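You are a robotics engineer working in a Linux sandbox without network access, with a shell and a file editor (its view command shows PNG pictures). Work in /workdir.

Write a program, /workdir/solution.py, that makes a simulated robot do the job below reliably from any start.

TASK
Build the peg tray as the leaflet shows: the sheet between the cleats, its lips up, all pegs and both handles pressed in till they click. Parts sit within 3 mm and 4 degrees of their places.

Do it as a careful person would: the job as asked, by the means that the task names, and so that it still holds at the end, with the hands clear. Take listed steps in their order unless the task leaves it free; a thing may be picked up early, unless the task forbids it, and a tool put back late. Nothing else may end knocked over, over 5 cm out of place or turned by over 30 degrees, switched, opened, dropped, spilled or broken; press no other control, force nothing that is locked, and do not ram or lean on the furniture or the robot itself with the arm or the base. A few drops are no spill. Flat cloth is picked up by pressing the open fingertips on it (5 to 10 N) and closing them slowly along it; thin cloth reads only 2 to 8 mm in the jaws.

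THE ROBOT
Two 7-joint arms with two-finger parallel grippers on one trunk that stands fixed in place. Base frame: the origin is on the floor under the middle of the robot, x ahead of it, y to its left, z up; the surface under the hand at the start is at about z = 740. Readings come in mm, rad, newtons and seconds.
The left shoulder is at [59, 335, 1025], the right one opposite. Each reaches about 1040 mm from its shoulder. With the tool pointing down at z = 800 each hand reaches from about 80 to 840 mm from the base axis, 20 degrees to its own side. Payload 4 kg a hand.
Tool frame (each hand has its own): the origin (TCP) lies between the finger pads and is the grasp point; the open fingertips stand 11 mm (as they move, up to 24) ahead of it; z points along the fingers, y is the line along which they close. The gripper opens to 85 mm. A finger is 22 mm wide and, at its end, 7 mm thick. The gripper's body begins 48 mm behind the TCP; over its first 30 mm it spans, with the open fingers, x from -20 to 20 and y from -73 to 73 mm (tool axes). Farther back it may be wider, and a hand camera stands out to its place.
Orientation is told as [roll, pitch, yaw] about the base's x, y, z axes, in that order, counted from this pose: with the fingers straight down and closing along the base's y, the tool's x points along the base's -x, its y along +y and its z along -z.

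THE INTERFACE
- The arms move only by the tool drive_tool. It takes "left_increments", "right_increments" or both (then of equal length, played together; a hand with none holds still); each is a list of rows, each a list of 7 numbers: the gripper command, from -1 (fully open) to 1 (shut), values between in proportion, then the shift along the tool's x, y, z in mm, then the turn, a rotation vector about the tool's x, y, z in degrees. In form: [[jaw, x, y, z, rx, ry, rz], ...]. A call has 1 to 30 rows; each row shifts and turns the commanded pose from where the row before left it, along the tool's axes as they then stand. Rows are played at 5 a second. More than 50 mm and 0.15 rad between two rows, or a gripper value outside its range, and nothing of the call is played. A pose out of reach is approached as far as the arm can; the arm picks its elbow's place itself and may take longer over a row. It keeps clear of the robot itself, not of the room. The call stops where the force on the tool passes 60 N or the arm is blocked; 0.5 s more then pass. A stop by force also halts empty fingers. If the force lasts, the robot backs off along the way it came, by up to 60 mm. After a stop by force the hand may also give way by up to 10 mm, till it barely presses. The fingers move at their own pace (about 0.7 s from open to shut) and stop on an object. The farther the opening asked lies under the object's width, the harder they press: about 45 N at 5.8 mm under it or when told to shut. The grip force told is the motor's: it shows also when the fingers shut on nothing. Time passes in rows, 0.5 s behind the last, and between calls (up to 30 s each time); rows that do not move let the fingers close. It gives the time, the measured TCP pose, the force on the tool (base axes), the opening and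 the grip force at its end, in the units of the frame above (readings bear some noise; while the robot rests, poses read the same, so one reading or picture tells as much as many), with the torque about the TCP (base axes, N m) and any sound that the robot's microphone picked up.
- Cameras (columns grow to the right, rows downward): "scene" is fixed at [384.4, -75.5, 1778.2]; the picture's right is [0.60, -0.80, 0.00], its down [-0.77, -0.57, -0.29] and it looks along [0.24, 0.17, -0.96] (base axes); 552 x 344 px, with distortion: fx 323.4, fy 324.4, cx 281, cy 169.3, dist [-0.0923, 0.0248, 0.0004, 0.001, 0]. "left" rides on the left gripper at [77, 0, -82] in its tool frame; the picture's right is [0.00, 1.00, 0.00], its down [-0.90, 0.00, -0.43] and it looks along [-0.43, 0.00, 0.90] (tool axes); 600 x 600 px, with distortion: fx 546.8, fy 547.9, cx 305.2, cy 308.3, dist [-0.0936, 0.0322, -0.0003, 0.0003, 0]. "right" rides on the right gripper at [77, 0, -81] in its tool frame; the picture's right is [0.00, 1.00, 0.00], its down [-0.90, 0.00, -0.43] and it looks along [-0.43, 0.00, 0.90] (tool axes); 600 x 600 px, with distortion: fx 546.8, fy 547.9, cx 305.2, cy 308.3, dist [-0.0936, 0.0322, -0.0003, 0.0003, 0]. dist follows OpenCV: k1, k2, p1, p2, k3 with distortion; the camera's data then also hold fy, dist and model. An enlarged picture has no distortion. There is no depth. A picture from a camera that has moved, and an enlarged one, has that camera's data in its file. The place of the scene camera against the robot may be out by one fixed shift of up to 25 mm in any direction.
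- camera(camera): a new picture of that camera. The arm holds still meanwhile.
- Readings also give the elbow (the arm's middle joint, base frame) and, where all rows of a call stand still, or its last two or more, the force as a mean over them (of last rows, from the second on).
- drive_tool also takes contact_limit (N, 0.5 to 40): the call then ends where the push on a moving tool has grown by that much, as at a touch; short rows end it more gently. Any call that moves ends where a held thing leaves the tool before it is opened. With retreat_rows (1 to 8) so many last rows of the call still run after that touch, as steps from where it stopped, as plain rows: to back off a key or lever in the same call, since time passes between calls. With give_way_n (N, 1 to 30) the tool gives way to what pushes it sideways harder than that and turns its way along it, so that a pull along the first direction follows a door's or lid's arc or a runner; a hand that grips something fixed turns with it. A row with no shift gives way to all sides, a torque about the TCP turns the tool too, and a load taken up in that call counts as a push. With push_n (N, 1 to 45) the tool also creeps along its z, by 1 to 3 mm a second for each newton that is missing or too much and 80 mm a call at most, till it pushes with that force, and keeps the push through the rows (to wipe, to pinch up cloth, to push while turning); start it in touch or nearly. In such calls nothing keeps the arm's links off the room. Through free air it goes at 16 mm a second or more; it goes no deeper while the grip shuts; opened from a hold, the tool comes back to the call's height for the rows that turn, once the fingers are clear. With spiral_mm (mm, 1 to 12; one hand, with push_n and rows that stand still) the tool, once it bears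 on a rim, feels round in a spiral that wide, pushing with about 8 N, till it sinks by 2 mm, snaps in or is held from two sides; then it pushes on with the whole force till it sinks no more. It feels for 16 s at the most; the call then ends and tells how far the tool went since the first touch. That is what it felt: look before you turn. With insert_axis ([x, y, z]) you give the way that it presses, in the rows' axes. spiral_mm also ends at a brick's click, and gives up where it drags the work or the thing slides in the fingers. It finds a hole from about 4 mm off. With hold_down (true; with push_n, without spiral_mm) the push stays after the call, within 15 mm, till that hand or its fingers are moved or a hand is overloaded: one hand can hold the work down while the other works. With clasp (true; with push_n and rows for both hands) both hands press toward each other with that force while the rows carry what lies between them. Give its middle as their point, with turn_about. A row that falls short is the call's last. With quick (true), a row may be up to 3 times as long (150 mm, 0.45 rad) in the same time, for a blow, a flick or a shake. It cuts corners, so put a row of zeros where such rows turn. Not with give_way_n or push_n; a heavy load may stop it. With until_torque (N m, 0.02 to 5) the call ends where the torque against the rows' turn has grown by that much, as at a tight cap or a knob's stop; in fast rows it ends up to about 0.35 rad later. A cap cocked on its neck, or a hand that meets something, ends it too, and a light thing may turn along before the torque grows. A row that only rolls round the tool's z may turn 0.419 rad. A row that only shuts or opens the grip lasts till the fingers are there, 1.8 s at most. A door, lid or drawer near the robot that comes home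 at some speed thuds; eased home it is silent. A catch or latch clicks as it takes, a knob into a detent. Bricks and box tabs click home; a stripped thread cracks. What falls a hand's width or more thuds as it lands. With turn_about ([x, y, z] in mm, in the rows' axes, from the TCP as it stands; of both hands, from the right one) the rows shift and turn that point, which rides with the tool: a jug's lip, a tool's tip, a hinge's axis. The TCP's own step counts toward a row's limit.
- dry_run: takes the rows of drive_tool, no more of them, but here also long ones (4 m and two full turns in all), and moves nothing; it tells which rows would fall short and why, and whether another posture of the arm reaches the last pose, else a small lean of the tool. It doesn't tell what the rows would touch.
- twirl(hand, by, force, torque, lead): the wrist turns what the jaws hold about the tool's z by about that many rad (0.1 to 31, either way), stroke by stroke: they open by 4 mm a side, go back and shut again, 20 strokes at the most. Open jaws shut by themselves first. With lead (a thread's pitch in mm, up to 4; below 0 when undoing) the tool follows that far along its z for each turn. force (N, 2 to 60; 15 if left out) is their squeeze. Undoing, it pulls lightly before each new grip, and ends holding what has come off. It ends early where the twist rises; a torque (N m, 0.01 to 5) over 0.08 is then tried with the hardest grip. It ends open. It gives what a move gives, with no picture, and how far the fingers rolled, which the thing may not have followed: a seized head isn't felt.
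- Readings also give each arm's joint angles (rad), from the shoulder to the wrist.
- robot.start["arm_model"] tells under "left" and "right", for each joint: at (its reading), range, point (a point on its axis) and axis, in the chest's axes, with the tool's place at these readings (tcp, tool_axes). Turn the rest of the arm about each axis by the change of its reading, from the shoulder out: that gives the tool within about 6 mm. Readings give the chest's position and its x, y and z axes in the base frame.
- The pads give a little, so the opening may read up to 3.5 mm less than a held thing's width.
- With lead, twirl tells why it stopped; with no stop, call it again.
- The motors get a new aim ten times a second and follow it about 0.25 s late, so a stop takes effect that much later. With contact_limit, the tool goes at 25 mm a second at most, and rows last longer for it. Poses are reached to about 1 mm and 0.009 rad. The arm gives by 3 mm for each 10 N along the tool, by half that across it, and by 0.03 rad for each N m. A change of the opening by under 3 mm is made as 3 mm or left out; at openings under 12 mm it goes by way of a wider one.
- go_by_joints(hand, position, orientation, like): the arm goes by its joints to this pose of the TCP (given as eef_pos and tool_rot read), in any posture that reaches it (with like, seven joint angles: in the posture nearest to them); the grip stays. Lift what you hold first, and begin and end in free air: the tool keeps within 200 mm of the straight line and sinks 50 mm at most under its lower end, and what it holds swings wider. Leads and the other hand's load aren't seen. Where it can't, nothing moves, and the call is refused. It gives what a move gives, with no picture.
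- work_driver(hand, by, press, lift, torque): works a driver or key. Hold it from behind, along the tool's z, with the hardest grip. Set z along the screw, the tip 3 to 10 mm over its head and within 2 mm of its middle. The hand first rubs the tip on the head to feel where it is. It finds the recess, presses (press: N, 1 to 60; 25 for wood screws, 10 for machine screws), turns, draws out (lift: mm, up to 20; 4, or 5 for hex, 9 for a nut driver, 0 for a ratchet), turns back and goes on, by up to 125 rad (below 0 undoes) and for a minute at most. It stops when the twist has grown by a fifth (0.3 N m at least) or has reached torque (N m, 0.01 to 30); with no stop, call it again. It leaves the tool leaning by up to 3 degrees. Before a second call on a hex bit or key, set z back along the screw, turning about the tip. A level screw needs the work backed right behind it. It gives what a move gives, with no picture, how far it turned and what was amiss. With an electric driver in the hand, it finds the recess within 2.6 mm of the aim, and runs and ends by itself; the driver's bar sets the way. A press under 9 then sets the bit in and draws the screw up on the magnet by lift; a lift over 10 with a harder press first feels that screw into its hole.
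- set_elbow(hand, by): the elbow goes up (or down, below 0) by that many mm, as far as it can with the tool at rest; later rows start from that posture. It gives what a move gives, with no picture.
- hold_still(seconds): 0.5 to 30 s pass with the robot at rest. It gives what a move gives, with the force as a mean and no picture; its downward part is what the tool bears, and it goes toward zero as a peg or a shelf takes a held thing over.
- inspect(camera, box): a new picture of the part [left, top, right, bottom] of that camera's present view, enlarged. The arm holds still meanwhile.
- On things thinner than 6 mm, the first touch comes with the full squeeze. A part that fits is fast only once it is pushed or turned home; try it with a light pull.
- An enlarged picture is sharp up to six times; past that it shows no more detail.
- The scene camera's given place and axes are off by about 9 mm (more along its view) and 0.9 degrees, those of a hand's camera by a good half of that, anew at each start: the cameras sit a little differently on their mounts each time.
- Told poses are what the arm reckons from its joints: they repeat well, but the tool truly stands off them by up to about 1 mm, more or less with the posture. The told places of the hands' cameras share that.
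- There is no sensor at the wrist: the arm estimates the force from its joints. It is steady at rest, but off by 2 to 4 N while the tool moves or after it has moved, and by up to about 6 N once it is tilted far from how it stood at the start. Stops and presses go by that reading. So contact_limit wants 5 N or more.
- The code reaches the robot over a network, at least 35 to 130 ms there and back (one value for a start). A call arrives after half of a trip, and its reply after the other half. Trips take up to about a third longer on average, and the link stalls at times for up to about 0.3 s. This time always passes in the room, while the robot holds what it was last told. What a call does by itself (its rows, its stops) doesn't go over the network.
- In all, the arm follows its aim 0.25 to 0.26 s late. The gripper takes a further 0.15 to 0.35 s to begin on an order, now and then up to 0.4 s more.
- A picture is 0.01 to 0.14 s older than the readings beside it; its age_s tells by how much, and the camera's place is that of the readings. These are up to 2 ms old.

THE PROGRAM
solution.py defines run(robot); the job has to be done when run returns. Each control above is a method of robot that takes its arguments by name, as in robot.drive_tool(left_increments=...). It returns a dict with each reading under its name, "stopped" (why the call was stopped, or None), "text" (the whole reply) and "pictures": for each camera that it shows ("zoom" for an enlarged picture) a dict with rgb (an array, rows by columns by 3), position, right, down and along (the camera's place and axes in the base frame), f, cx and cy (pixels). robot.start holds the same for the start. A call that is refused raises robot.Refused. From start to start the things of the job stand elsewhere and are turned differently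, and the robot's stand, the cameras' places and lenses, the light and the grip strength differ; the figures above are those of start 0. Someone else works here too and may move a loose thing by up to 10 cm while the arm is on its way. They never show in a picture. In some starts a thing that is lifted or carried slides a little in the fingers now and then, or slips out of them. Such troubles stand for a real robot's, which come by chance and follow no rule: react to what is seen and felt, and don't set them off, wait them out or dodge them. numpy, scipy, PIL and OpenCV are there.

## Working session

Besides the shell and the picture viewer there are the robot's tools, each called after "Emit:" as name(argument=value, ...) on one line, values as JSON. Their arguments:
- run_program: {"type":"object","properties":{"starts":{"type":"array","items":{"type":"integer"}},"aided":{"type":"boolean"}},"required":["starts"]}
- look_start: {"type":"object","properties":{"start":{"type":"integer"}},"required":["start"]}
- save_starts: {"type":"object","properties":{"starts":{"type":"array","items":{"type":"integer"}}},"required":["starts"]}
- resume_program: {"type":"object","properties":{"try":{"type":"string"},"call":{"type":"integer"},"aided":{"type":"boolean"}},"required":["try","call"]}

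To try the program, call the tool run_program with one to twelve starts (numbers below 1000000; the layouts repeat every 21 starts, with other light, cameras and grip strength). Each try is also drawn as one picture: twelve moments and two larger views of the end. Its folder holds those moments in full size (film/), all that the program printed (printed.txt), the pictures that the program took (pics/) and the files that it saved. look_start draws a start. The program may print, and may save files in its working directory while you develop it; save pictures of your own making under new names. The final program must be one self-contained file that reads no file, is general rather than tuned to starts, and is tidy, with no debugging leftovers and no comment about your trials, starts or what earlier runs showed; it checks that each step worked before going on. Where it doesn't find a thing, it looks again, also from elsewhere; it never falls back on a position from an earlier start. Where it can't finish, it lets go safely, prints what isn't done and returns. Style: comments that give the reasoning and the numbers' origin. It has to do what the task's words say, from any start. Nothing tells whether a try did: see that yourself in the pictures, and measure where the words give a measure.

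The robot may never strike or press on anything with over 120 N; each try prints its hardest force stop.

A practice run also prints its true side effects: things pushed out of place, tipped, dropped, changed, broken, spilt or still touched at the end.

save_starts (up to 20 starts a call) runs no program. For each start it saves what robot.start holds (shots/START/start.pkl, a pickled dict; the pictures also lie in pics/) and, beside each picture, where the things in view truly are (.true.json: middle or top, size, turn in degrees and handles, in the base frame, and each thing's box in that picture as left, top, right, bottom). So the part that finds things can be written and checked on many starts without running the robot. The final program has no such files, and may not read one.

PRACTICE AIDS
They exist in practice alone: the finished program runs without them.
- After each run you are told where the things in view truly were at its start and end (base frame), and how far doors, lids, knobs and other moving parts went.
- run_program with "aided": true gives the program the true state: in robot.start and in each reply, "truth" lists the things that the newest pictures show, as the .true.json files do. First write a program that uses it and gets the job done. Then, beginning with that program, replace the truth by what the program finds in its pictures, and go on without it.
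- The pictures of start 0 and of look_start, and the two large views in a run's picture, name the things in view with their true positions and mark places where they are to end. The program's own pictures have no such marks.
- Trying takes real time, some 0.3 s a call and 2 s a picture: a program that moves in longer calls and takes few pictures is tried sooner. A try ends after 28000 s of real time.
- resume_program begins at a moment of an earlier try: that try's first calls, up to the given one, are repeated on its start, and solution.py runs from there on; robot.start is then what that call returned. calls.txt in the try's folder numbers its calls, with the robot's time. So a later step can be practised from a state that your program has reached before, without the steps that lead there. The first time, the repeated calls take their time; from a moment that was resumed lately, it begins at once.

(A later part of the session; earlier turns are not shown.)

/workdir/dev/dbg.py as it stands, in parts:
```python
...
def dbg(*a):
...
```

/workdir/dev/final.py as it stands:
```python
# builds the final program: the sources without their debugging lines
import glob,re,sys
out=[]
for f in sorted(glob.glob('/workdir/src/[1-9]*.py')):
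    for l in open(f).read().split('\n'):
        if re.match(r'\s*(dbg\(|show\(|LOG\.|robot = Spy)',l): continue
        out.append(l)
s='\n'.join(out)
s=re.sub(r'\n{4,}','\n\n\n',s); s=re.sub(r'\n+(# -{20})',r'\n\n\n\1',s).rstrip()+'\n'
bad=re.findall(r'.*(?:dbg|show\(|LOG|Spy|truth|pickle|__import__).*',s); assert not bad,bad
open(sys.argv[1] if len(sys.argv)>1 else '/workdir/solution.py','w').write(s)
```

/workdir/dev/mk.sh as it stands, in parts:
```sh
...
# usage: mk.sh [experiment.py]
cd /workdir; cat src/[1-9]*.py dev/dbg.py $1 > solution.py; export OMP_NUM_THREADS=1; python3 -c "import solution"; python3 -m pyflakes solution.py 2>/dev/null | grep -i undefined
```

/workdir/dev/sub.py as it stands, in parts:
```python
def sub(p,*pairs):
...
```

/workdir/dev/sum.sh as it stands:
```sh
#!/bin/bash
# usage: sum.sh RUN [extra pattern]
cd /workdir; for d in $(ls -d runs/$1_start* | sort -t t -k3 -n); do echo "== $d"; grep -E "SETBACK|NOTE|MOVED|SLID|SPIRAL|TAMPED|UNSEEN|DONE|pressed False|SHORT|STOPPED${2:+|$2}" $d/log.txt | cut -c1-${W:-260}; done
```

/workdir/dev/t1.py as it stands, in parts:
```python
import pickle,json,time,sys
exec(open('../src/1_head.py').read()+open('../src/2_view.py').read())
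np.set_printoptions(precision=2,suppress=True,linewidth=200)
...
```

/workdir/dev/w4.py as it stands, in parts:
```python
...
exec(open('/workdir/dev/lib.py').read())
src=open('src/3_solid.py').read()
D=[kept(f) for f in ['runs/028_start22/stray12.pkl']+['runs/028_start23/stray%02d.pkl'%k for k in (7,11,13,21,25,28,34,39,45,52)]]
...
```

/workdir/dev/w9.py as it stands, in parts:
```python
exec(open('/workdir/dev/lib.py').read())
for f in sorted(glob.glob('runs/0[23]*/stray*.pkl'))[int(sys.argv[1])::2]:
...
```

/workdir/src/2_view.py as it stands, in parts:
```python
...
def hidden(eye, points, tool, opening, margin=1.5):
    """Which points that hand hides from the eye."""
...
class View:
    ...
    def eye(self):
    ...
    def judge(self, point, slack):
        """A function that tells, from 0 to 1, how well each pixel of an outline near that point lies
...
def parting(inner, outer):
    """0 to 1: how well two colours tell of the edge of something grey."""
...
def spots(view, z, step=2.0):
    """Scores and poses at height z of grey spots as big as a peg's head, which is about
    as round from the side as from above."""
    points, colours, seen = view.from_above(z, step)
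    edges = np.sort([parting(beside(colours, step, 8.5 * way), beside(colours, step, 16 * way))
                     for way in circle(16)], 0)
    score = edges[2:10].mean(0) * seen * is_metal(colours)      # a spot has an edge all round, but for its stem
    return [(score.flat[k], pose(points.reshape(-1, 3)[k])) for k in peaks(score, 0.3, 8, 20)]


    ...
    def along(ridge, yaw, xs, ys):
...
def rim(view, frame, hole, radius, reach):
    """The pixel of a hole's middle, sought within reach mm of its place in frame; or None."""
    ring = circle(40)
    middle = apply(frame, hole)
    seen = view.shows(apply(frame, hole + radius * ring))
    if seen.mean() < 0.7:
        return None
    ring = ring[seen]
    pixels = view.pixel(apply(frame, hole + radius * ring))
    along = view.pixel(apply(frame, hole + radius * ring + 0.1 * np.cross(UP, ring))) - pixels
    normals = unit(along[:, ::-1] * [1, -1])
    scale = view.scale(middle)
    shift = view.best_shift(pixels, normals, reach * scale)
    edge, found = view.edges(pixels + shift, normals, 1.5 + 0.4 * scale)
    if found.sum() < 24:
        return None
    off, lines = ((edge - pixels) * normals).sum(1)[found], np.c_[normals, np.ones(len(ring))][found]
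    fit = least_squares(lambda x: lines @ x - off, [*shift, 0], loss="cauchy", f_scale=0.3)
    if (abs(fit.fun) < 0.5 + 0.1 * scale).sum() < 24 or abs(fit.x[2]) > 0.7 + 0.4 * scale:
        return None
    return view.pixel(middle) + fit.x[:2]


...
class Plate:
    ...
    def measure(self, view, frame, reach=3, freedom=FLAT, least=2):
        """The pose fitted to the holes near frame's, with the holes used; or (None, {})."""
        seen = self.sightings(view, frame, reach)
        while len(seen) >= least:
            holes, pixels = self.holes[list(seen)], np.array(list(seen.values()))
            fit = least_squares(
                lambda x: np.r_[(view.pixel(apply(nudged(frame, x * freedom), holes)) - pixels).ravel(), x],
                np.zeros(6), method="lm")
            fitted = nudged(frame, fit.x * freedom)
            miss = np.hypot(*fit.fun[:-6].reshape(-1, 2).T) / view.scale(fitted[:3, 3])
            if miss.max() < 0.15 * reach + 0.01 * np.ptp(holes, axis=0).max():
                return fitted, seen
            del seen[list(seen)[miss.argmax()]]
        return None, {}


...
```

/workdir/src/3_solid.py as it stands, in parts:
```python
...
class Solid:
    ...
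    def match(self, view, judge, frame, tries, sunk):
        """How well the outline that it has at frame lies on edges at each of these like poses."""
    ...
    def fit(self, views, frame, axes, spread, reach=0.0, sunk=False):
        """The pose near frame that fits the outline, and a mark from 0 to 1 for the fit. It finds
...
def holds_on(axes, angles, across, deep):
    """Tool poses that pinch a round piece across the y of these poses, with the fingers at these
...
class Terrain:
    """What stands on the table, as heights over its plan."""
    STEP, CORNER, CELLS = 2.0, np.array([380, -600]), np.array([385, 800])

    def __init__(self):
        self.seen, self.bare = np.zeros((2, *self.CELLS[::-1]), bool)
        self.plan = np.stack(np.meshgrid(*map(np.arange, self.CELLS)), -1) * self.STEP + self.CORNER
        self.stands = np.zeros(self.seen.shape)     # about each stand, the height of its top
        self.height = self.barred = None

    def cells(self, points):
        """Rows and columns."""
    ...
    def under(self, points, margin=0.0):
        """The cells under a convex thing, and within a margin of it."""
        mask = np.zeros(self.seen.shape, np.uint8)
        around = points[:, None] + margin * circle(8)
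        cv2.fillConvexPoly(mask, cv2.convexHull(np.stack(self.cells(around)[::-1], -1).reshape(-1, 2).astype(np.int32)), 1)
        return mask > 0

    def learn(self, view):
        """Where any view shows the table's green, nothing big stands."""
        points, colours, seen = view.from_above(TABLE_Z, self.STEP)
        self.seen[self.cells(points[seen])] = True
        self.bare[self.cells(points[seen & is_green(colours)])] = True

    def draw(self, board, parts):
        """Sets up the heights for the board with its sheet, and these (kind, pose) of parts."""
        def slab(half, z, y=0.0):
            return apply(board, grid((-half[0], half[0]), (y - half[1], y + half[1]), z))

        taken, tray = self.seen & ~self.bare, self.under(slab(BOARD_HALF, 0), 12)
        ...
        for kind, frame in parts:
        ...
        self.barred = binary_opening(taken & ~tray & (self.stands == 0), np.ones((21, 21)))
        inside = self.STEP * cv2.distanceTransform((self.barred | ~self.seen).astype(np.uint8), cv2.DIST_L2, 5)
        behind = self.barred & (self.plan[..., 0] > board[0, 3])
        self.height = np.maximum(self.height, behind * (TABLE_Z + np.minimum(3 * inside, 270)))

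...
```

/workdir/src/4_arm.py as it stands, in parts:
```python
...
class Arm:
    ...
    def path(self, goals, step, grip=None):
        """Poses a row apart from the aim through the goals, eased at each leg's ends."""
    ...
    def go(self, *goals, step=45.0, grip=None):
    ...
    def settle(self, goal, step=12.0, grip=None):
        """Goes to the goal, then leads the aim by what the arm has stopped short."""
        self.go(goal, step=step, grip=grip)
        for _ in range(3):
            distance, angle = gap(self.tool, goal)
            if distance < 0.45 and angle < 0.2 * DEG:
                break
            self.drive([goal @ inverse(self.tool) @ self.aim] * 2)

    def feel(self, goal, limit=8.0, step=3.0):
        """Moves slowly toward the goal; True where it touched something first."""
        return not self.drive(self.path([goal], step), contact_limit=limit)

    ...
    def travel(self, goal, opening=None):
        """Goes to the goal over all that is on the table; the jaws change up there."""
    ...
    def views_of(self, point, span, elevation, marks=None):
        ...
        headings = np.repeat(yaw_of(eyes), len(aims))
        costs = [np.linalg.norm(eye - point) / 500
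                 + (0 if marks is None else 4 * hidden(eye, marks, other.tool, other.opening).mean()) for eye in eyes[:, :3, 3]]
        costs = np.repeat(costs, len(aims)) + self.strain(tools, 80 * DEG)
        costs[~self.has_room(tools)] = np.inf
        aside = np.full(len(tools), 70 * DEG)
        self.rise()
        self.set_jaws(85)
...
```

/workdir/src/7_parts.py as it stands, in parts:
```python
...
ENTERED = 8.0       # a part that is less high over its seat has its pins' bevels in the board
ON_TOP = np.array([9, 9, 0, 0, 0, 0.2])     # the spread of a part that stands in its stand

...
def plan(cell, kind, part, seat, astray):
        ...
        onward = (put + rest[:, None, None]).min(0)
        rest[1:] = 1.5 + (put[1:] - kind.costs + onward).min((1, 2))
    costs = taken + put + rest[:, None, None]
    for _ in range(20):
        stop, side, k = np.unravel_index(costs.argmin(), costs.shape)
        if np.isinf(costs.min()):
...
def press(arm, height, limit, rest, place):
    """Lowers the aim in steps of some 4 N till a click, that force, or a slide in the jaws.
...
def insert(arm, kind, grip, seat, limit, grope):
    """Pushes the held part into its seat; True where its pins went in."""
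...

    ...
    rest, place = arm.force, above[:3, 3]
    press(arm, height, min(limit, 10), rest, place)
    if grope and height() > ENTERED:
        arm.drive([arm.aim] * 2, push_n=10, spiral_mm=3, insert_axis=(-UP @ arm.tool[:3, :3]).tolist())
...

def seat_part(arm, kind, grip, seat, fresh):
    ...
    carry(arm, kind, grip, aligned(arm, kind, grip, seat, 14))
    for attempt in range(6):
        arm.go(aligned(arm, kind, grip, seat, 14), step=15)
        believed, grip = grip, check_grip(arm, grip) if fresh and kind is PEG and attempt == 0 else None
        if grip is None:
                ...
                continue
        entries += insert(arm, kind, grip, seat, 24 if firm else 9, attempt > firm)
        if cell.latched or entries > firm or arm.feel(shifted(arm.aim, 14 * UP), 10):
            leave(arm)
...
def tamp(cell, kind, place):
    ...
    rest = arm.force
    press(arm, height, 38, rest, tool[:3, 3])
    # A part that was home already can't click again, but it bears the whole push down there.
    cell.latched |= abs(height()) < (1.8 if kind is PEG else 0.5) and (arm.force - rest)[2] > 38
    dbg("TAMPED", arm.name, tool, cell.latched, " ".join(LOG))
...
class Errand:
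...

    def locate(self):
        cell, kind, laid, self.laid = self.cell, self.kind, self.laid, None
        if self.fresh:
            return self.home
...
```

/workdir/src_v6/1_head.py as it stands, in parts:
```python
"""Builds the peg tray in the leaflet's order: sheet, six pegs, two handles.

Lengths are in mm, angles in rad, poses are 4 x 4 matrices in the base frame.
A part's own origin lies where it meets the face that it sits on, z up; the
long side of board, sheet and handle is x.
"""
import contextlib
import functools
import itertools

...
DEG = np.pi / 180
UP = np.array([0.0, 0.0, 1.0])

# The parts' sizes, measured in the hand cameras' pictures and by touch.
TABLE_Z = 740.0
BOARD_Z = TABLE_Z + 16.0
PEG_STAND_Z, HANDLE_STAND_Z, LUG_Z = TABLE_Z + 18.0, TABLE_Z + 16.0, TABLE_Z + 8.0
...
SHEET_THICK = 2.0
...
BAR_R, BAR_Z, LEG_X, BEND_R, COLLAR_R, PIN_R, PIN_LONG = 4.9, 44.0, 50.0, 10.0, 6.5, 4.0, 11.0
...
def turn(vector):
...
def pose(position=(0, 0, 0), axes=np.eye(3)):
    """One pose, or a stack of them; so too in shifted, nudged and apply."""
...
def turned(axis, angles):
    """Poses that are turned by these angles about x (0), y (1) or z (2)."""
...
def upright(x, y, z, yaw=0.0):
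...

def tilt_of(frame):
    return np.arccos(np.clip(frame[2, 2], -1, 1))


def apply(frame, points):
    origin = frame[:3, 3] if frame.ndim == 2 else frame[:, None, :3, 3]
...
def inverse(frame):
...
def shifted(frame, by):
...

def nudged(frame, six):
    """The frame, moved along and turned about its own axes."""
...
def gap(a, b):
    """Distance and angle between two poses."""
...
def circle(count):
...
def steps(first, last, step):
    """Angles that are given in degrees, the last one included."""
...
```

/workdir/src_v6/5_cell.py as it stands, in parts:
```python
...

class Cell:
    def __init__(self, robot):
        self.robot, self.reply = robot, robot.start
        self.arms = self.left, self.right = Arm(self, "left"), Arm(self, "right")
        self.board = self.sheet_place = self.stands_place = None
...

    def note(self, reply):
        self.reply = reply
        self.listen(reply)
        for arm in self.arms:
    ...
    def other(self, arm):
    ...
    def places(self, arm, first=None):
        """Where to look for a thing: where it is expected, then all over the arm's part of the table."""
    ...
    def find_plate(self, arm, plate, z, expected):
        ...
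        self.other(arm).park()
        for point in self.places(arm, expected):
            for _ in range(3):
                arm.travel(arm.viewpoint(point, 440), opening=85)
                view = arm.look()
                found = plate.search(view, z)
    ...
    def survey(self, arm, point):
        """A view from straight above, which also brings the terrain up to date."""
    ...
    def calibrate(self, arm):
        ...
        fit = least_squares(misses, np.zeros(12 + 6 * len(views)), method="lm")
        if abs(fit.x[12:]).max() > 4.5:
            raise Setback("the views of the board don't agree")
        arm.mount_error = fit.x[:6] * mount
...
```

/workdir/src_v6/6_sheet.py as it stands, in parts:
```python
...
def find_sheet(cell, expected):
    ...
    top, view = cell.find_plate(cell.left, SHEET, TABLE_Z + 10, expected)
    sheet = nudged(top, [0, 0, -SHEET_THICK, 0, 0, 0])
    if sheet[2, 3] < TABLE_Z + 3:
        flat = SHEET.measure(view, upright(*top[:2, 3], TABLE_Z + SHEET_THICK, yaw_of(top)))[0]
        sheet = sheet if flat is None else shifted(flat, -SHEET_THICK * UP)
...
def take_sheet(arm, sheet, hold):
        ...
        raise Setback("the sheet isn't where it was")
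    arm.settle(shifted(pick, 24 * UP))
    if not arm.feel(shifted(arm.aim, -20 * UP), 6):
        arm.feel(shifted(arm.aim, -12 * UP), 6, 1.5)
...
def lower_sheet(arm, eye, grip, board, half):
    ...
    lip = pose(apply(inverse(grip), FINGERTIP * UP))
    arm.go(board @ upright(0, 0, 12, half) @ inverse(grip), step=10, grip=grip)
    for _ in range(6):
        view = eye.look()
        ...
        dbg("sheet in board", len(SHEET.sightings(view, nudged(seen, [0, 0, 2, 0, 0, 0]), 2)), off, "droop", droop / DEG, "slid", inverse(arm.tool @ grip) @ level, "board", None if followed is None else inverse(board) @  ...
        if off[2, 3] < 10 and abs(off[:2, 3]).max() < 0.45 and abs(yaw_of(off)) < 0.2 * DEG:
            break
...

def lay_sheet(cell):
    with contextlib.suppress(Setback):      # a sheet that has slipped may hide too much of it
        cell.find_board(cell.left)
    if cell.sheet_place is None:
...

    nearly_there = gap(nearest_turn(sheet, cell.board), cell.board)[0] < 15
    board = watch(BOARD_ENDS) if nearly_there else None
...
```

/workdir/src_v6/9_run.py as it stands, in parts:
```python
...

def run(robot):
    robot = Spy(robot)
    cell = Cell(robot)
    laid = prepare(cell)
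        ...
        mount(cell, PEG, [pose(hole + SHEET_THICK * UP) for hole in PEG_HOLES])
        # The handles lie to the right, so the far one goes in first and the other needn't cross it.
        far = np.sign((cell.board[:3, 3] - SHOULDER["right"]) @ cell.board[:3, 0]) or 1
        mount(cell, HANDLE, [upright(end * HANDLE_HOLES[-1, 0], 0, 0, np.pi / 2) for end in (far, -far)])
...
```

```bash
cd /workdir; python3 dev/final.py /tmp/final.py; awk 'length>120{print FILENAME":"NR": "$0}' /tmp/final.py; wc /tmp/final.py; python3 - <<'E'
import ast,collections,re
s=open('/tmp/final.py').read(); t=ast.parse(s)
names=collections.Counter(re.findall(r'[A-Za-z_]\w*',s))
defs=[n.name for n in ast.walk(t) if isinstance(n,(ast.FunctionDef,ast.ClassDef))]
defs+=[x.id for n in t.body if isinstance(n,ast.Assign) for tt in n.targets for x in ast.walk(tt) if isinstance(x,ast.Name)]
defs+=[a.asname or a.name for n in t.body if isinstance(n,(ast.Import,ast.ImportFrom)) for a in n.names]
print('unused',[d for d in defs if names[d]<2])
for f in ast.walk(t):
    if isinstance(f,ast.FunctionDef):
        st={n.id for n in ast.walk(f) if isinstance(n,ast.Name) and isinstance(n.ctx,ast.Store)}|{a.arg for a in f.args.args}
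        ld={n.id for n in ast.walk(f) if isinstance(n,ast.Name) and isinstance(n.ctx,ast.Load)}
        u=st-ld-{'_','self'}
        if u: print(f.name,u)
at=collections.Counter(n.attr for n in ast.walk(t) if isinstance(n,ast.Attribute) and isinstance(n.ctx,ast.Load))
print({n.attr for n in ast.walk(t) if isinstance(n,ast.Attribute) and isinstance(n.ctx,ast.Store)}-set(at))
print([f.name for f in ast.walk(t) if isinstance(f,ast.FunctionDef) and not ast.get_docstring(f) and f.end_lineno-f.lineno>6])
E
```

```text
/tmp/final.py:398:             ends = [[along(crossing, yaw, [x], side * np.arange(14, 40, 5)) for x in (-LEG_X, LEG_X)] for side in (-1, 1)]
/tmp/final.py:595:         likeness = [self.match(view, view.judge(apply(found, self.middle), 1.5), found, found[None], sunk) for view in views]
/tmp/final.py:652:             tools, costs = holds_on(pose(np.mean(ends, 0)) @ turned(0, slant), steps(-180, 165, 15), (-5, 0, 5), (3.5, 9))
/tmp/final.py:696:     points = np.array(list(itertools.product(*(np.linspace(a, b, 2 + int((b - a) / spacing)) for a, b in zip(low, high)))))
/tmp/final.py:719:         cv2.fillConvexPoly(mask, cv2.convexHull(np.stack(self.cells(around)[::-1], -1).reshape(-1, 2).astype(np.int32)), 1)
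/tmp/final.py:777:         room = self.STEP * cv2.distanceTransform((self.bare & (self.height == TABLE_Z)).astype(np.uint8), cv2.DIST_L2, 5)
/tmp/final.py:879:         cost = (lean + lean ** 2 / 2 + 0.4 * abs(tools[..., 2, 1]) + 0.5 * np.maximum(-tools[..., 2, 0], 0) + 0.1 * twist
/tmp/final.py:1075:                  + (0 if marks is None else 4 * hidden(eye, marks, other.tool, other.opening).mean()) for eye in eyes[:, :3, 3]]
/tmp/final.py:1365:         eye.travel(min(stands, key=lambda tool: hidden((tool @ eye.mount)[:3, 3], holes, holder, 2, 9).sum()), opening=85)
/tmp/final.py:1377:         cell.sheet_place = np.array([np.clip(cell.board[0, 3] - 80, 580, 640), cell.board[1, 3] + arm.side * 340, TABLE_Z])
/tmp/final.py:1463:     views += [cell.survey(cell.left, cell.board[:3, 3] + [x + aside / 2, y, 0]) for x, y in ((0, 330 + aside), (-80, aside))]
 1856 11924 91812 /tmp/final.py
unused ['tilt_of']
set()
['lay_sheet', 'run', '__init__', '__init__', '__init__', '__init__', '__init__', 'note', 'locate']
```

```bash
cd /workdir; cp -r src src_v7; python3 - <<'E'
import sys; sys.path.insert(0,'dev')
from sub import *
sub('1_head.py',
('''"""Builds the peg tray in the leaflet's order: sheet, six pegs, two handles.

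''','''"""Builds the peg tray in the leaflet's order: sheet, six pegs, two handles.

The fits leave under 1 mm of play, so both hand cameras are first calibrated on the
board's own holes. Things are then found by fitting their known shapes to the pictures.
While one hand holds a thing, the other can watch it, so a slide in the jaws is seen.
The sheet counts as laid once it is measured between the cleats, a peg or a handle once
it has clicked. What has been dropped is sought, stood up again and mounted.

'''),
('''def tilt_of(frame):
    return np.arccos(np.clip(frame[2, 2], -1, 1))


''',''),
('''# The parts' sizes, measured in the hand cameras' pictures and by touch.
TABLE_Z = 740.0
''','''# The table's height is from the task. The things' sizes are as the hand cameras and the fingertips measure them.
TABLE_Z = 740.0
'''),
('''def nudged(frame, six):''','''def nudged(frame, six):'''),
)
open('dev/dbg.py','a').write('''
def tilt_of(frame): return np.arccos(np.clip(frame[2, 2], -1, 1))
''')
open('dev/lib.py','a').write('''
def tilt_of(frame): return np.arccos(np.clip(frame[2, 2], -1, 1))
''')
sub('2_view.py',
('''            ends = [[along(crossing, yaw, [x], side * np.arange(14, 40, 5)) for x in (-LEG_X, LEG_X)] for side in (-1, 1)]
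''','''            ends = [[along(crossing, yaw, [x], side * np.arange(14, 40, 5)) for x in (-LEG_X, LEG_X)]
                    for side in (-1, 1)]
'''),
('''    if found.sum() < 24:
        return None
    off, lines''','''    if found.sum() < 24:    # 60 % of the ring; no stain or shadow is that round
        return None
    # The fit gives the ring's shift, and how much wider than the model it looks.
    off, lines'''),
('''            if miss.max() < 0.15 * reach''','''            # A hole that misses by more than 1 % of the holes' span, and a share of the reach, is a false one.
            if miss.max() < 0.15 * reach'''),
('''    edges = np.sort([parting(''','''    # The head's radius is 13 mm; its colours are taken 4 mm inside its edge and 3 mm outside.
    edges = np.sort([parting('''),
)
sub('3_solid.py',
('''        likeness = [self.match(view, view.judge(apply(found, self.middle), 1.5), found, found[None], sunk) for view in views]
''','''        # Half of the mark is for the colours along the outline, half for the share of it that lies on edges.
        likeness = [self.match(view, view.judge(apply(found, self.middle), 1.5), found, found[None], sunk)
                    for view in views]
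'''),
('''            tools, costs = holds_on(pose(np.mean(ends, 0)) @ turned(0, slant), steps(-180, 165, 15), (-5, 0, 5), (3.5, 9))
''','''            pinch = pose(np.mean(ends, 0)) @ turned(0, slant)
            tools, costs = holds_on(pinch, steps(-180, 165, 15), (-5, 0, 5), (3.5, 9))
'''),
('''    points = np.array(list(itertools.product(*(np.linspace(a, b, 2 + int((b - a) / spacing)) for a, b in zip(low, high)))))
''','''    ticks = [np.linspace(a, b, 2 + int((b - a) / spacing)) for a, b in zip(low, high)]
    points = np.array(list(itertools.product(*ticks)))
'''),
('''        around = points[:, None] + margin * circle(8)
        cv2.fillConvexPoly(mask, cv2.convexHull(np.stack(self.cells(around)[::-1], -1).reshape(-1, 2).astype(np.int32)), 1)
''','''        around = np.stack(self.cells(points[:, None] + margin * circle(8))[::-1], -1)
        cv2.fillConvexPoly(mask, cv2.convexHull(around.reshape(-1, 2).astype(np.int32)), 1)
'''),
('''        room = self.STEP * cv2.distanceTransform((self.bare & (self.height == TABLE_Z)).astype(np.uint8), cv2.DIST_L2, 5)
''','''        room = self.depth_in(self.bare & (self.height == TABLE_Z))
'''),
('''        inside = self.STEP * cv2.distanceTransform((self.barred | ~self.seen).astype(np.uint8), cv2.DIST_L2, 5)
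''','''        inside = self.depth_in(self.barred | ~self.seen)
'''),
('''    def learn(self, view):''','''    def depth_in(self, cells):
        """How many mm each of these cells lies from their border."""
        return self.STEP * cv2.distanceTransform(cells.astype(np.uint8), cv2.DIST_L2, 5)

    def learn(self, view):'''),
('''    STEP, CORNER, CELLS = 2.0, np.array([380, -600]), np.array([385, 800])
''','''    STEP, CORNER, CELLS = 2.0, np.array([380, -600]), np.array([385, 800])     # a little more than the table
'''),
)
sub('4_arm.py',
('''        cost = (lean + lean ** 2 / 2 + 0.4 * abs(tools[..., 2, 1]) + 0.5 * np.maximum(-tools[..., 2, 0], 0) + 0.1 * twist
                + 0.004 * np.maximum(stretch - 685, 0) + 0.5 * np.maximum(0.4 - bend, 0))
''','''        cost = (lean + lean ** 2 / 2 + 0.4 * abs(tools[..., 2, 1]) + 0.5 * np.maximum(-tools[..., 2, 0], 0)
                + 0.1 * twist + 0.004 * np.maximum(stretch - 685, 0) + 0.5 * np.maximum(0.4 - bend, 0))
'''),
('''        costs = [np.linalg.norm(eye - point) / 500
                 + (0 if marks is None else 4 * hidden(eye, marks, other.tool, other.opening).mean()) for eye in eyes[:, :3, 3]]
''','''        costs = np.linalg.norm(eyes[:, :3, 3] - point, axis=1) / 500
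        if marks is not None:
            costs += [4 * hidden(eye, marks, other.tool, other.opening).mean() for eye in eyes[:, :3, 3]]
'''),
('''        aside = np.full(len(tools), 70 * DEG)
''','''        # Views that are 35 degrees apart tell depth well enough, and beyond 70 little is gained.
        aside = np.full(len(tools), 70 * DEG)
'''),
('''        """Moves slowly toward the goal; True where it touched something first."""''',
'''        """Moves slowly toward the goal; True where it touched something first.
        The force reads up to 4 N off while the arm moves, so no limit is under 6."""'''),
('''        for _ in range(3):
            distance, angle = gap(self.tool, goal)
''','''        for _ in range(3):
            # A peg has 0.4 mm of play in its hole, and a bevel of 1.5.
            distance, angle = gap(self.tool, goal)
'''),
)
sub('5_cell.py',
('''class Cell:
''','''class Cell:
    """The robot, and what is known of the things on its table."""

'''),
('''    def note(self, reply):
''','''    def note(self, reply):
        """Keeps the readings. The thinnest thing held is the 2 mm sheet, so jaws under 1 mm are empty."""
'''),
('''        for point in self.places(arm, expected):
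            for _ in range(3):
''','''        for point in self.places(arm, expected):
            for _ in range(3):
                # From 440 mm the picture spans 480, which holds the board however it is turned.
'''),
('''        if abs(fit.x[12:]).max() > 4.5:
''','''        if abs(fit.x[12:]).max() > 4.5:     # times its spread
'''),
)
sub('6_sheet.py',
('''        eye.travel(min(stands, key=lambda tool: hidden((tool @ eye.mount)[:3, 3], holes, holder, 2, 9).sum()), opening=85)
''','''        best = min(stands, key=lambda tool: hidden((tool @ eye.mount)[:3, 3], holes, holder, SHEET_THICK, 9).sum())
        eye.travel(best, opening=85)
'''),
('''        cell.sheet_place = np.array([np.clip(cell.board[0, 3] - 80, 580, 640), cell.board[1, 3] + arm.side * 340, TABLE_Z])
''','''        x, y = cell.board[:2, 3]
        cell.sheet_place = np.array([np.clip(x - 80, 580, 640), y + arm.side * 340, TABLE_Z])
'''),
('''def lay_sheet(cell):
''','''def lay_sheet(cell):
    """Finds the sheet wherever it lies now, lays it between the cleats and measures that it is there."""
'''),
('''    sheet = nudged(top, [0, 0, -SHEET_THICK, 0, 0, 0])
    if sheet[2, 3] < TABLE_Z + 3:
''','''    sheet = nudged(top, [0, 0, -SHEET_THICK, 0, 0, 0])
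    if sheet[2, 3] < TABLE_Z + 3:       # it lies on the table, whose height is surer than the fit's
'''),
('''    arm.settle(shifted(pick, 24 * UP))
''','''    # The fingers straddle the 18 mm lip, feel for the sheet's face, and shut 1 mm over it.
    arm.settle(shifted(pick, 24 * UP))
'''),
('''        if off[2, 3] < 10 and abs(off''','''        # Half of its 1 mm of play is allowed for the shift, and half for the turn at its ends.
        if off[2, 3] < 10 and abs(off'''),
('''    arm.go(board @ upright(0, 0, 12, half) @ inverse(grip), step=10, grip=grip)
''','''    arm.go(board @ upright(0, 0, 12, half) @ inverse(grip), step=10, grip=grip)     # the cleats are 4 mm high
'''),
('''    nearly_there = gap(''','''    # The eye learns the board's place before the sheet hides it; one that has just missed hides all but the ends.
    nearly_there = gap('''),
)
sub('7_parts.py',
('''    views += [cell.survey(cell.left, cell.board[:3, 3] + [x + aside / 2, y, 0]) for x, y in ((0, 330 + aside), (-80, aside))]
''','''    views += [cell.survey(cell.left, cell.board[:3, 3] + [x + aside / 2, y + aside, 0])
              for x, y in ((0, 330), (-80, 0))]
'''),
('''    def locate(self):
''','''    def locate(self):
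        """Its pose: in its stand, where it was laid down, or wherever a search finds it."""
'''),
('''ON_TOP = np''','''PRESS = 24.0        # N; the catches give at 13 to 20, and under more a part slides in a weak grip
TAMP = 38.0         # N; over the 30 that the task allows for a push fit, far under the arm's stop at 60
ON_TOP = np'''),
('seat, 24 if firm else 9,','seat, PRESS if firm else 9,'),
('press(arm, height, 38, rest','press(arm, height, TAMP, rest'),
('(arm.force - rest)[2] > 38','(arm.force - rest)[2] > TAMP'),
('''    press(arm, height, min(limit, 10), rest, place)
''','''    # Pins that meet their holes sink under 10 N; more would only drag the board.
    press(arm, height, min(limit, 10), rest, place)
'''),
('''    for attempt in range(6):
        arm.go(aligned''','''    for attempt in range(6):
        # With the pins 14 mm up, a view from 33 degrees shows their ends clear of the holes.
        arm.go(aligned'''),
('''        if cell.latched or entries > firm or arm.feel(''','''        # A part that holds against a pull of 10 N is left where it is, too.
        if cell.latched or entries > firm or arm.feel('''),
('''    for _ in range(20):
        stop, side, k''','''    # The reckoning of the strain is rough, so the robot is asked about the best moves in turn.
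    for _ in range(20):
        stop, side, k'''),
('''        rest[1:] = 1.5 + (''','''        # A stop on the way costs as much as a lean of 60 degrees.
        rest[1:] = 1.5 + ('''),
)
sub('9_run.py',
('''        # The handles lie to the right, so the far one goes in first and the other needn't cross it.
''','''        # The handles come from the right. The farther place is filled first, so the second needn't pass over the first.
'''),
('''def run(robot):
''','''def run(robot):
    """Nothing is mounted unless the sheet is laid, for the pegs go through it."""
'''),
)
E
grep -h "pressed True" runs/0{33,34,38,41}_*/log.txt | python3 -c "
import sys,re,numpy as np
F=[]
for l in sys.stdin:
    f=[int(m) for m in re.findall(r',(-?\d+)\*?(?= )',l)]
    if len(f)>1: F.append(max(f))
print(len(F),np.percentile(F,[0,5,50,95,100]))"
dev/mk.sh; python3 dev/final.py /tmp/final.py; awk 'length>120{print NR": "$0}' /tmp/final.py; tail -75 /tmp/final.py
```

```text
320 [10. 12. 15. 18. 20.]
            cell.find_board(arm)
            if gap(cell.board, board)[0] > 8:
                return False
            goal = cell.board @ inverse(board) @ goal
        self.fresh = self.tamped = False
        grip = pick(arm, kind, part, k, fresh)
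        try:
            if last:
                seat_part(arm, kind, grip, goal, fresh)
            else:
                set_down(arm, kind, grip, goal)
                self.laid = goal
        except Setback:
            if arm.holding and not cell.latched:
                cell.steady()
                set_down(arm, kind, grip, part)
            raise
        return last


# ---------------------------------------------------------------- the whole job

def persist(cell, name, tries, step, *arguments):
    """Does a step, and begins it again after a setback or while it gives False; False where it can't be done."""
    while tries > 0:
        try:
            if step(*arguments) is not False:
                return True
            tries -= 1
        except Exception as why:    # a refused call or a fit that breaks down is a setback too
            tries -= getattr(why, "tries", 1)
            print(f"{name}: {why}")
            for _ in range(3):
                with contextlib.suppress(Setback, cell.robot.Refused):
                    cell.let_go()
                    break
    return False


def prepare(cell):
    """Calibrates both cameras on the bare board, and lays the sheet."""
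    if not all(persist(cell, f"{arm.name} camera", 3, cell.calibrate, arm) for arm in (cell.right, cell.left)):
        return False
    return persist(cell, "sheet", 10, lay_sheet, cell)


def mount(cell, kind, places):
    """Mounts the parts of one kind. One that has strayed and can't be had is tried again
    after the others, for they may have been in the way."""
    def clicks(errand):
        cell.latched = False
        persist(cell, kind.name, 14, errand.advance)
        if cell.latched:
            cell.mounted.append((kind, errand.place))
        return cell.latched

    errands = (Errand(cell, kind, place) for place in places)
    for _ in range(2):
        errands = [errand for errand in errands if not clicks(errand)]


def run(robot):
    """Nothing is mounted unless the sheet is laid, for the pegs go through it."""
    cell = Cell(robot)
    laid = prepare(cell)
    if laid and persist(cell, "parts", 2, take_stock, cell):
        mount(cell, PEG, [pose(hole + SHEET_THICK * UP) for hole in PEG_HOLES])
        # The handles come from the right. The farther place is filled first, so the second needn't pass over the first.
        far = np.sign((cell.board[:3, 3] - SHOULDER["right"]) @ cell.board[:3, 0]) or 1
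        mount(cell, HANDLE, [upright(end * HANDLE_HOLES[-1, 0], 0, 0, np.pi / 2) for end in (far, -far)])
    for arm in cell.arms:
        persist(cell, f"{arm.name} arm", 2, arm.park)
    missing = {kind: kind.count - sum(other is kind for other, _ in cell.mounted) for kind in (PEG, HANDLE)}
    undone = ["the sheet"] * (not laid) + [f"{n} of {kind.count} {kind.name}s" for kind, n in missing.items() if n]
    print("Not done: " + ", ".join(undone) if undone else "The tray is built.")
```

```bash
cd /workdir; python3 - <<'E'
import sys; sys.path.insert(0,'dev')
from sub import *
sub('1_head.py',('The fits leave under 1 mm of play,','Holes and cleats leave under 1 mm of play,'),
("so both hand cameras are first calibrated on the\nboard's own holes. Things are then found by fitting their known shapes to the pictures.",
 "so both hand cameras are first calibrated\non the board's holes. Things are then found by fitting their known shapes to the pictures."))
sub('2_view.py',('# 60 % of the ring; no stain or shadow is that round','# 60 % of the ring, which a stain or a shadow seldom follows'))
sub('7_parts.py',('the catches give at 13 to 20, and under more a part slides in a weak grip','the catches take up to 20, and under much more a part slides in a weak grip'))
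sub('9_run.py',("        # The handles come from the right. The farther place is filled first, so the second needn't pass over the first.\n",
"        # The handles come from the right; with the farther place filled first, neither passes over the other.\n"))
E
dev/mk.sh; head -16 solution.py
```

```text
"""Builds the peg tray in the leaflet's order: sheet, six pegs, two handles.

Holes and cleats leave under 1 mm of play, so both hand cameras are first calibrated
on the board's holes. Things are then found by fitting their known shapes to the pictures.
While one hand holds a thing, the other can watch it, so a slide in the jaws is seen.
The sheet counts as laid once it is measured between the cleats, a peg or a handle once
it has clicked. What has been dropped is sought, stood up again and mounted.

Lengths are in mm, angles in rad, poses are 4 x 4 matrices in the base frame.
A part's own origin lies where it meets the face that it sits on, z up; the
long side of board, sheet and handle is x.
"""
import contextlib
import functools
import itertools
```

Emit:
run_program(starts=[39,47,50], aided=true)

```text
start 39: the program ran to its end; ended at 721 s after 408 calls; force stops 0; side effects: none; picture: runs/042_start39/film.png
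truly, at the start (base frame, mm): tray board middle [677.0, 202.0, 750.0], turned 71.0 degrees; facing sheet middle [709.0, 561.0, 749.0], turned -177.0 degrees; locating peg middle [555.0, -52.0, 761.0], turned -90.0 degrees; locating peg middle [555.0, -100.0, 761.0], turned -90.0 degrees; locating peg middle [555.0, -148.0, 761.0], turned -90.0 degrees; locating peg middle [605.0, -52.0, 761.0], turned -90.0 degrees; locating peg middle [605.0, -100.0, 761.0], turned -90.0 degrees; locating peg middle [605.0, -148.0, 761.0], turned -90.0 degrees; carrying handle middle [740.0, -65.0, 775.0], turned -90.0 degrees; carrying handle middle [740.0, -135.0, 775.0], turned -90.0 degrees
truly, at the end (base frame, mm): tray board middle [677.0, 201.0, 750.0], turned 71.0 degrees; facing sheet middle [678.0, 202.0, 765.0], turned -109.0 degrees; locating peg middle [599.0, 122.0, 761.0], turned -69.0 degrees; locating peg middle [631.0, 217.0, 762.0], turned -54.0 degrees; locating peg middle [663.0, 312.0, 761.0], turned -41.0 degrees; locating peg middle [691.0, 91.0, 761.0], turned -70.0 degrees; locating peg middle [724.0, 185.0, 762.0], turned -59.0 degrees; locating peg middle [756.0, 280.0, 761.0], turned -59.0 degrees; carrying handle middle [728.0, 350.0, 775.0], turned -109.0 degrees; carrying handle middle [627.0, 52.0, 775.0], turned -109.0 degrees
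sheet: the sheet isn't where it was
The tray is built.

start 47: the program ran to its end; ended at 1067 s after 508 calls; force stops 0; side effects: none; picture: runs/042_start47/film.png
truly, at the start (base frame, mm): tray board middle [671.0, 146.0, 750.0], turned -2.0 degrees; facing sheet middle [744.0, 428.0, 749.0], turned -3.0 degrees; locating peg middle [555.0, -152.0, 761.0], turned -90.0 degrees; locating peg middle [555.0, -200.0, 761.0], turned -90.0 degrees; locating peg middle [555.0, -248.0, 761.0], turned -90.0 degrees; locating peg middle [605.0, -152.0, 761.0], turned -90.0 degrees; locating peg middle [605.0, -200.0, 761.0], turned -90.0 degrees; locating peg middle [605.0, -248.0, 761.0], turned -90.0 degrees; carrying handle middle [740.0, -165.0, 775.0], turned -90.0 degrees; carrying handle middle [740.0, -235.0, 775.0], turned -90.0 degrees
truly, at the end (base frame, mm): tray board middle [672.0, 146.0, 750.0], turned -2.0 degrees; facing sheet middle [672.0, 145.0, 765.0], turned -2.0 degrees; locating peg middle [574.0, 198.0, 761.0], turned -61.0 degrees; locating peg middle [674.0, 194.0, 762.0], turned -53.0 degrees; locating peg middle [774.0, 191.0, 761.0], turned -55.0 degrees; locating peg middle [571.0, 100.0, 761.0], turned -71.0 degrees; locating peg middle [671.0, 97.0, 761.0], turned -62.0 degrees; locating peg middle [771.0, 93.0, 761.0], turned -19.0 degrees; carrying handle middle [829.0, 141.0, 775.0], turned -2.0 degrees; carrying handle middle [515.0, 151.0, 775.0], turned -2.0 degrees
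peg: it slipped out of the jaws
The tray is built.

start 50: the program ran to its end; ended at 732 s after 398 calls; force stops 0; side effects: none; picture: runs/042_start50/film.png
truly, at the start (base frame, mm): tray board middle [738.0, 173.0, 750.0], turned -22.0 degrees; facing sheet middle [758.0, 534.0, 749.0], turned -41.0 degrees; locating peg middle [605.0, -102.0, 761.0], turned -90.0 degrees; locating peg middle [605.0, -150.0, 761.0], turned -90.0 degrees; locating peg middle [605.0, -198.0, 761.0], turned -90.0 degrees; locating peg middle [655.0, -102.0, 761.0], turned -90.0 degrees; locating peg middle [655.0, -150.0, 761.0], turned -90.0 degrees; locating peg middle [655.0, -198.0, 761.0], turned -90.0 degrees; carrying handle middle [790.0, -115.0, 775.0], turned -90.0 degrees; carrying handle middle [790.0, -185.0, 775.0], turned -90.0 degrees
truly, at the end (base frame, mm): tray board middle [738.0, 173.0, 750.0], turned -22.0 degrees; facing sheet middle [739.0, 173.0, 765.0], turned -22.0 degrees; locating peg middle [813.0, 90.0, 762.0], turned -70.0 degrees; locating peg middle [720.0, 128.0, 761.0], turned -73.0 degrees; locating peg middle [627.0, 165.0, 762.0], turned -63.0 degrees; locating peg middle [850.0, 181.0, 762.0], turned -59.0 degrees; locating peg middle [757.0, 218.0, 762.0], turned -60.0 degrees; locating peg middle [664.0, 256.0, 761.0], turned -65.0 degrees; carrying handle middle [884.0, 114.0, 775.0], turned -22.0 degrees; carrying handle middle [593.0, 232.0, 775.0], turned -22.0 degrees
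The tray is built.
```

```bash
cd /workdir; W=200 dev/sum.sh 042 "CRASH|ORBIT|BLIND"; python3 dev/final.py; OMP_NUM_THREADS=1 python3 -c "import solution; print('ok')"; cp solution.py /workdir/dev/final_v1.py; md5sum solution.py; grep -nE "open\(|dbg|truth|pickle" solution.py
```

```text
== runs/042_start39
      MOVED [35] facing sheet [709. 561. 749.] [671. 523. 749.] -175.00
SETBACK sheet the sheet isn't where it was 35 
      MOVED [36] facing sheet [671. 523. 749.] [663. 515. 749.] -175.00
   ORBIT left 35.00 <[575.9 204.9 911. ] y-71.6 t20.6>
DONE True 721.40 {'go_by_joints': [31, 92.2], 'drive_tool': [312, 554.2], 'camera': [36, 54.1], 'dry_run': [9, 7.3], 'inspect': [20, 27.9]} 91.28
== runs/042_start47
      NOTE [248 drive_tool 439.4] stopped in row 22 (left hand): the held thing left the tool; the commanded pose is now the measured one
SETBACK peg it slipped out of the jaws 248 
DONE True 1066.80 {'go_by_joints': [38, 167.2], 'drive_tool': [386, 686.2], 'camera': [39, 58.6], 'dry_run': [11, 51.8], 'inspect': [31, 38.1], 'hold_still': [3, 12.0]} 224.98
== runs/042_start50
DONE True 732.10 {'go_by_joints': [27, 129.7], 'drive_tool': [310, 547.4], 'camera': [31, 45.3], 'dry_run': [8, 6.6], 'inspect': [22, 28.5]} 96.02
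ok
24639c0c166d80aee774d785d75ae590  solution.py
```

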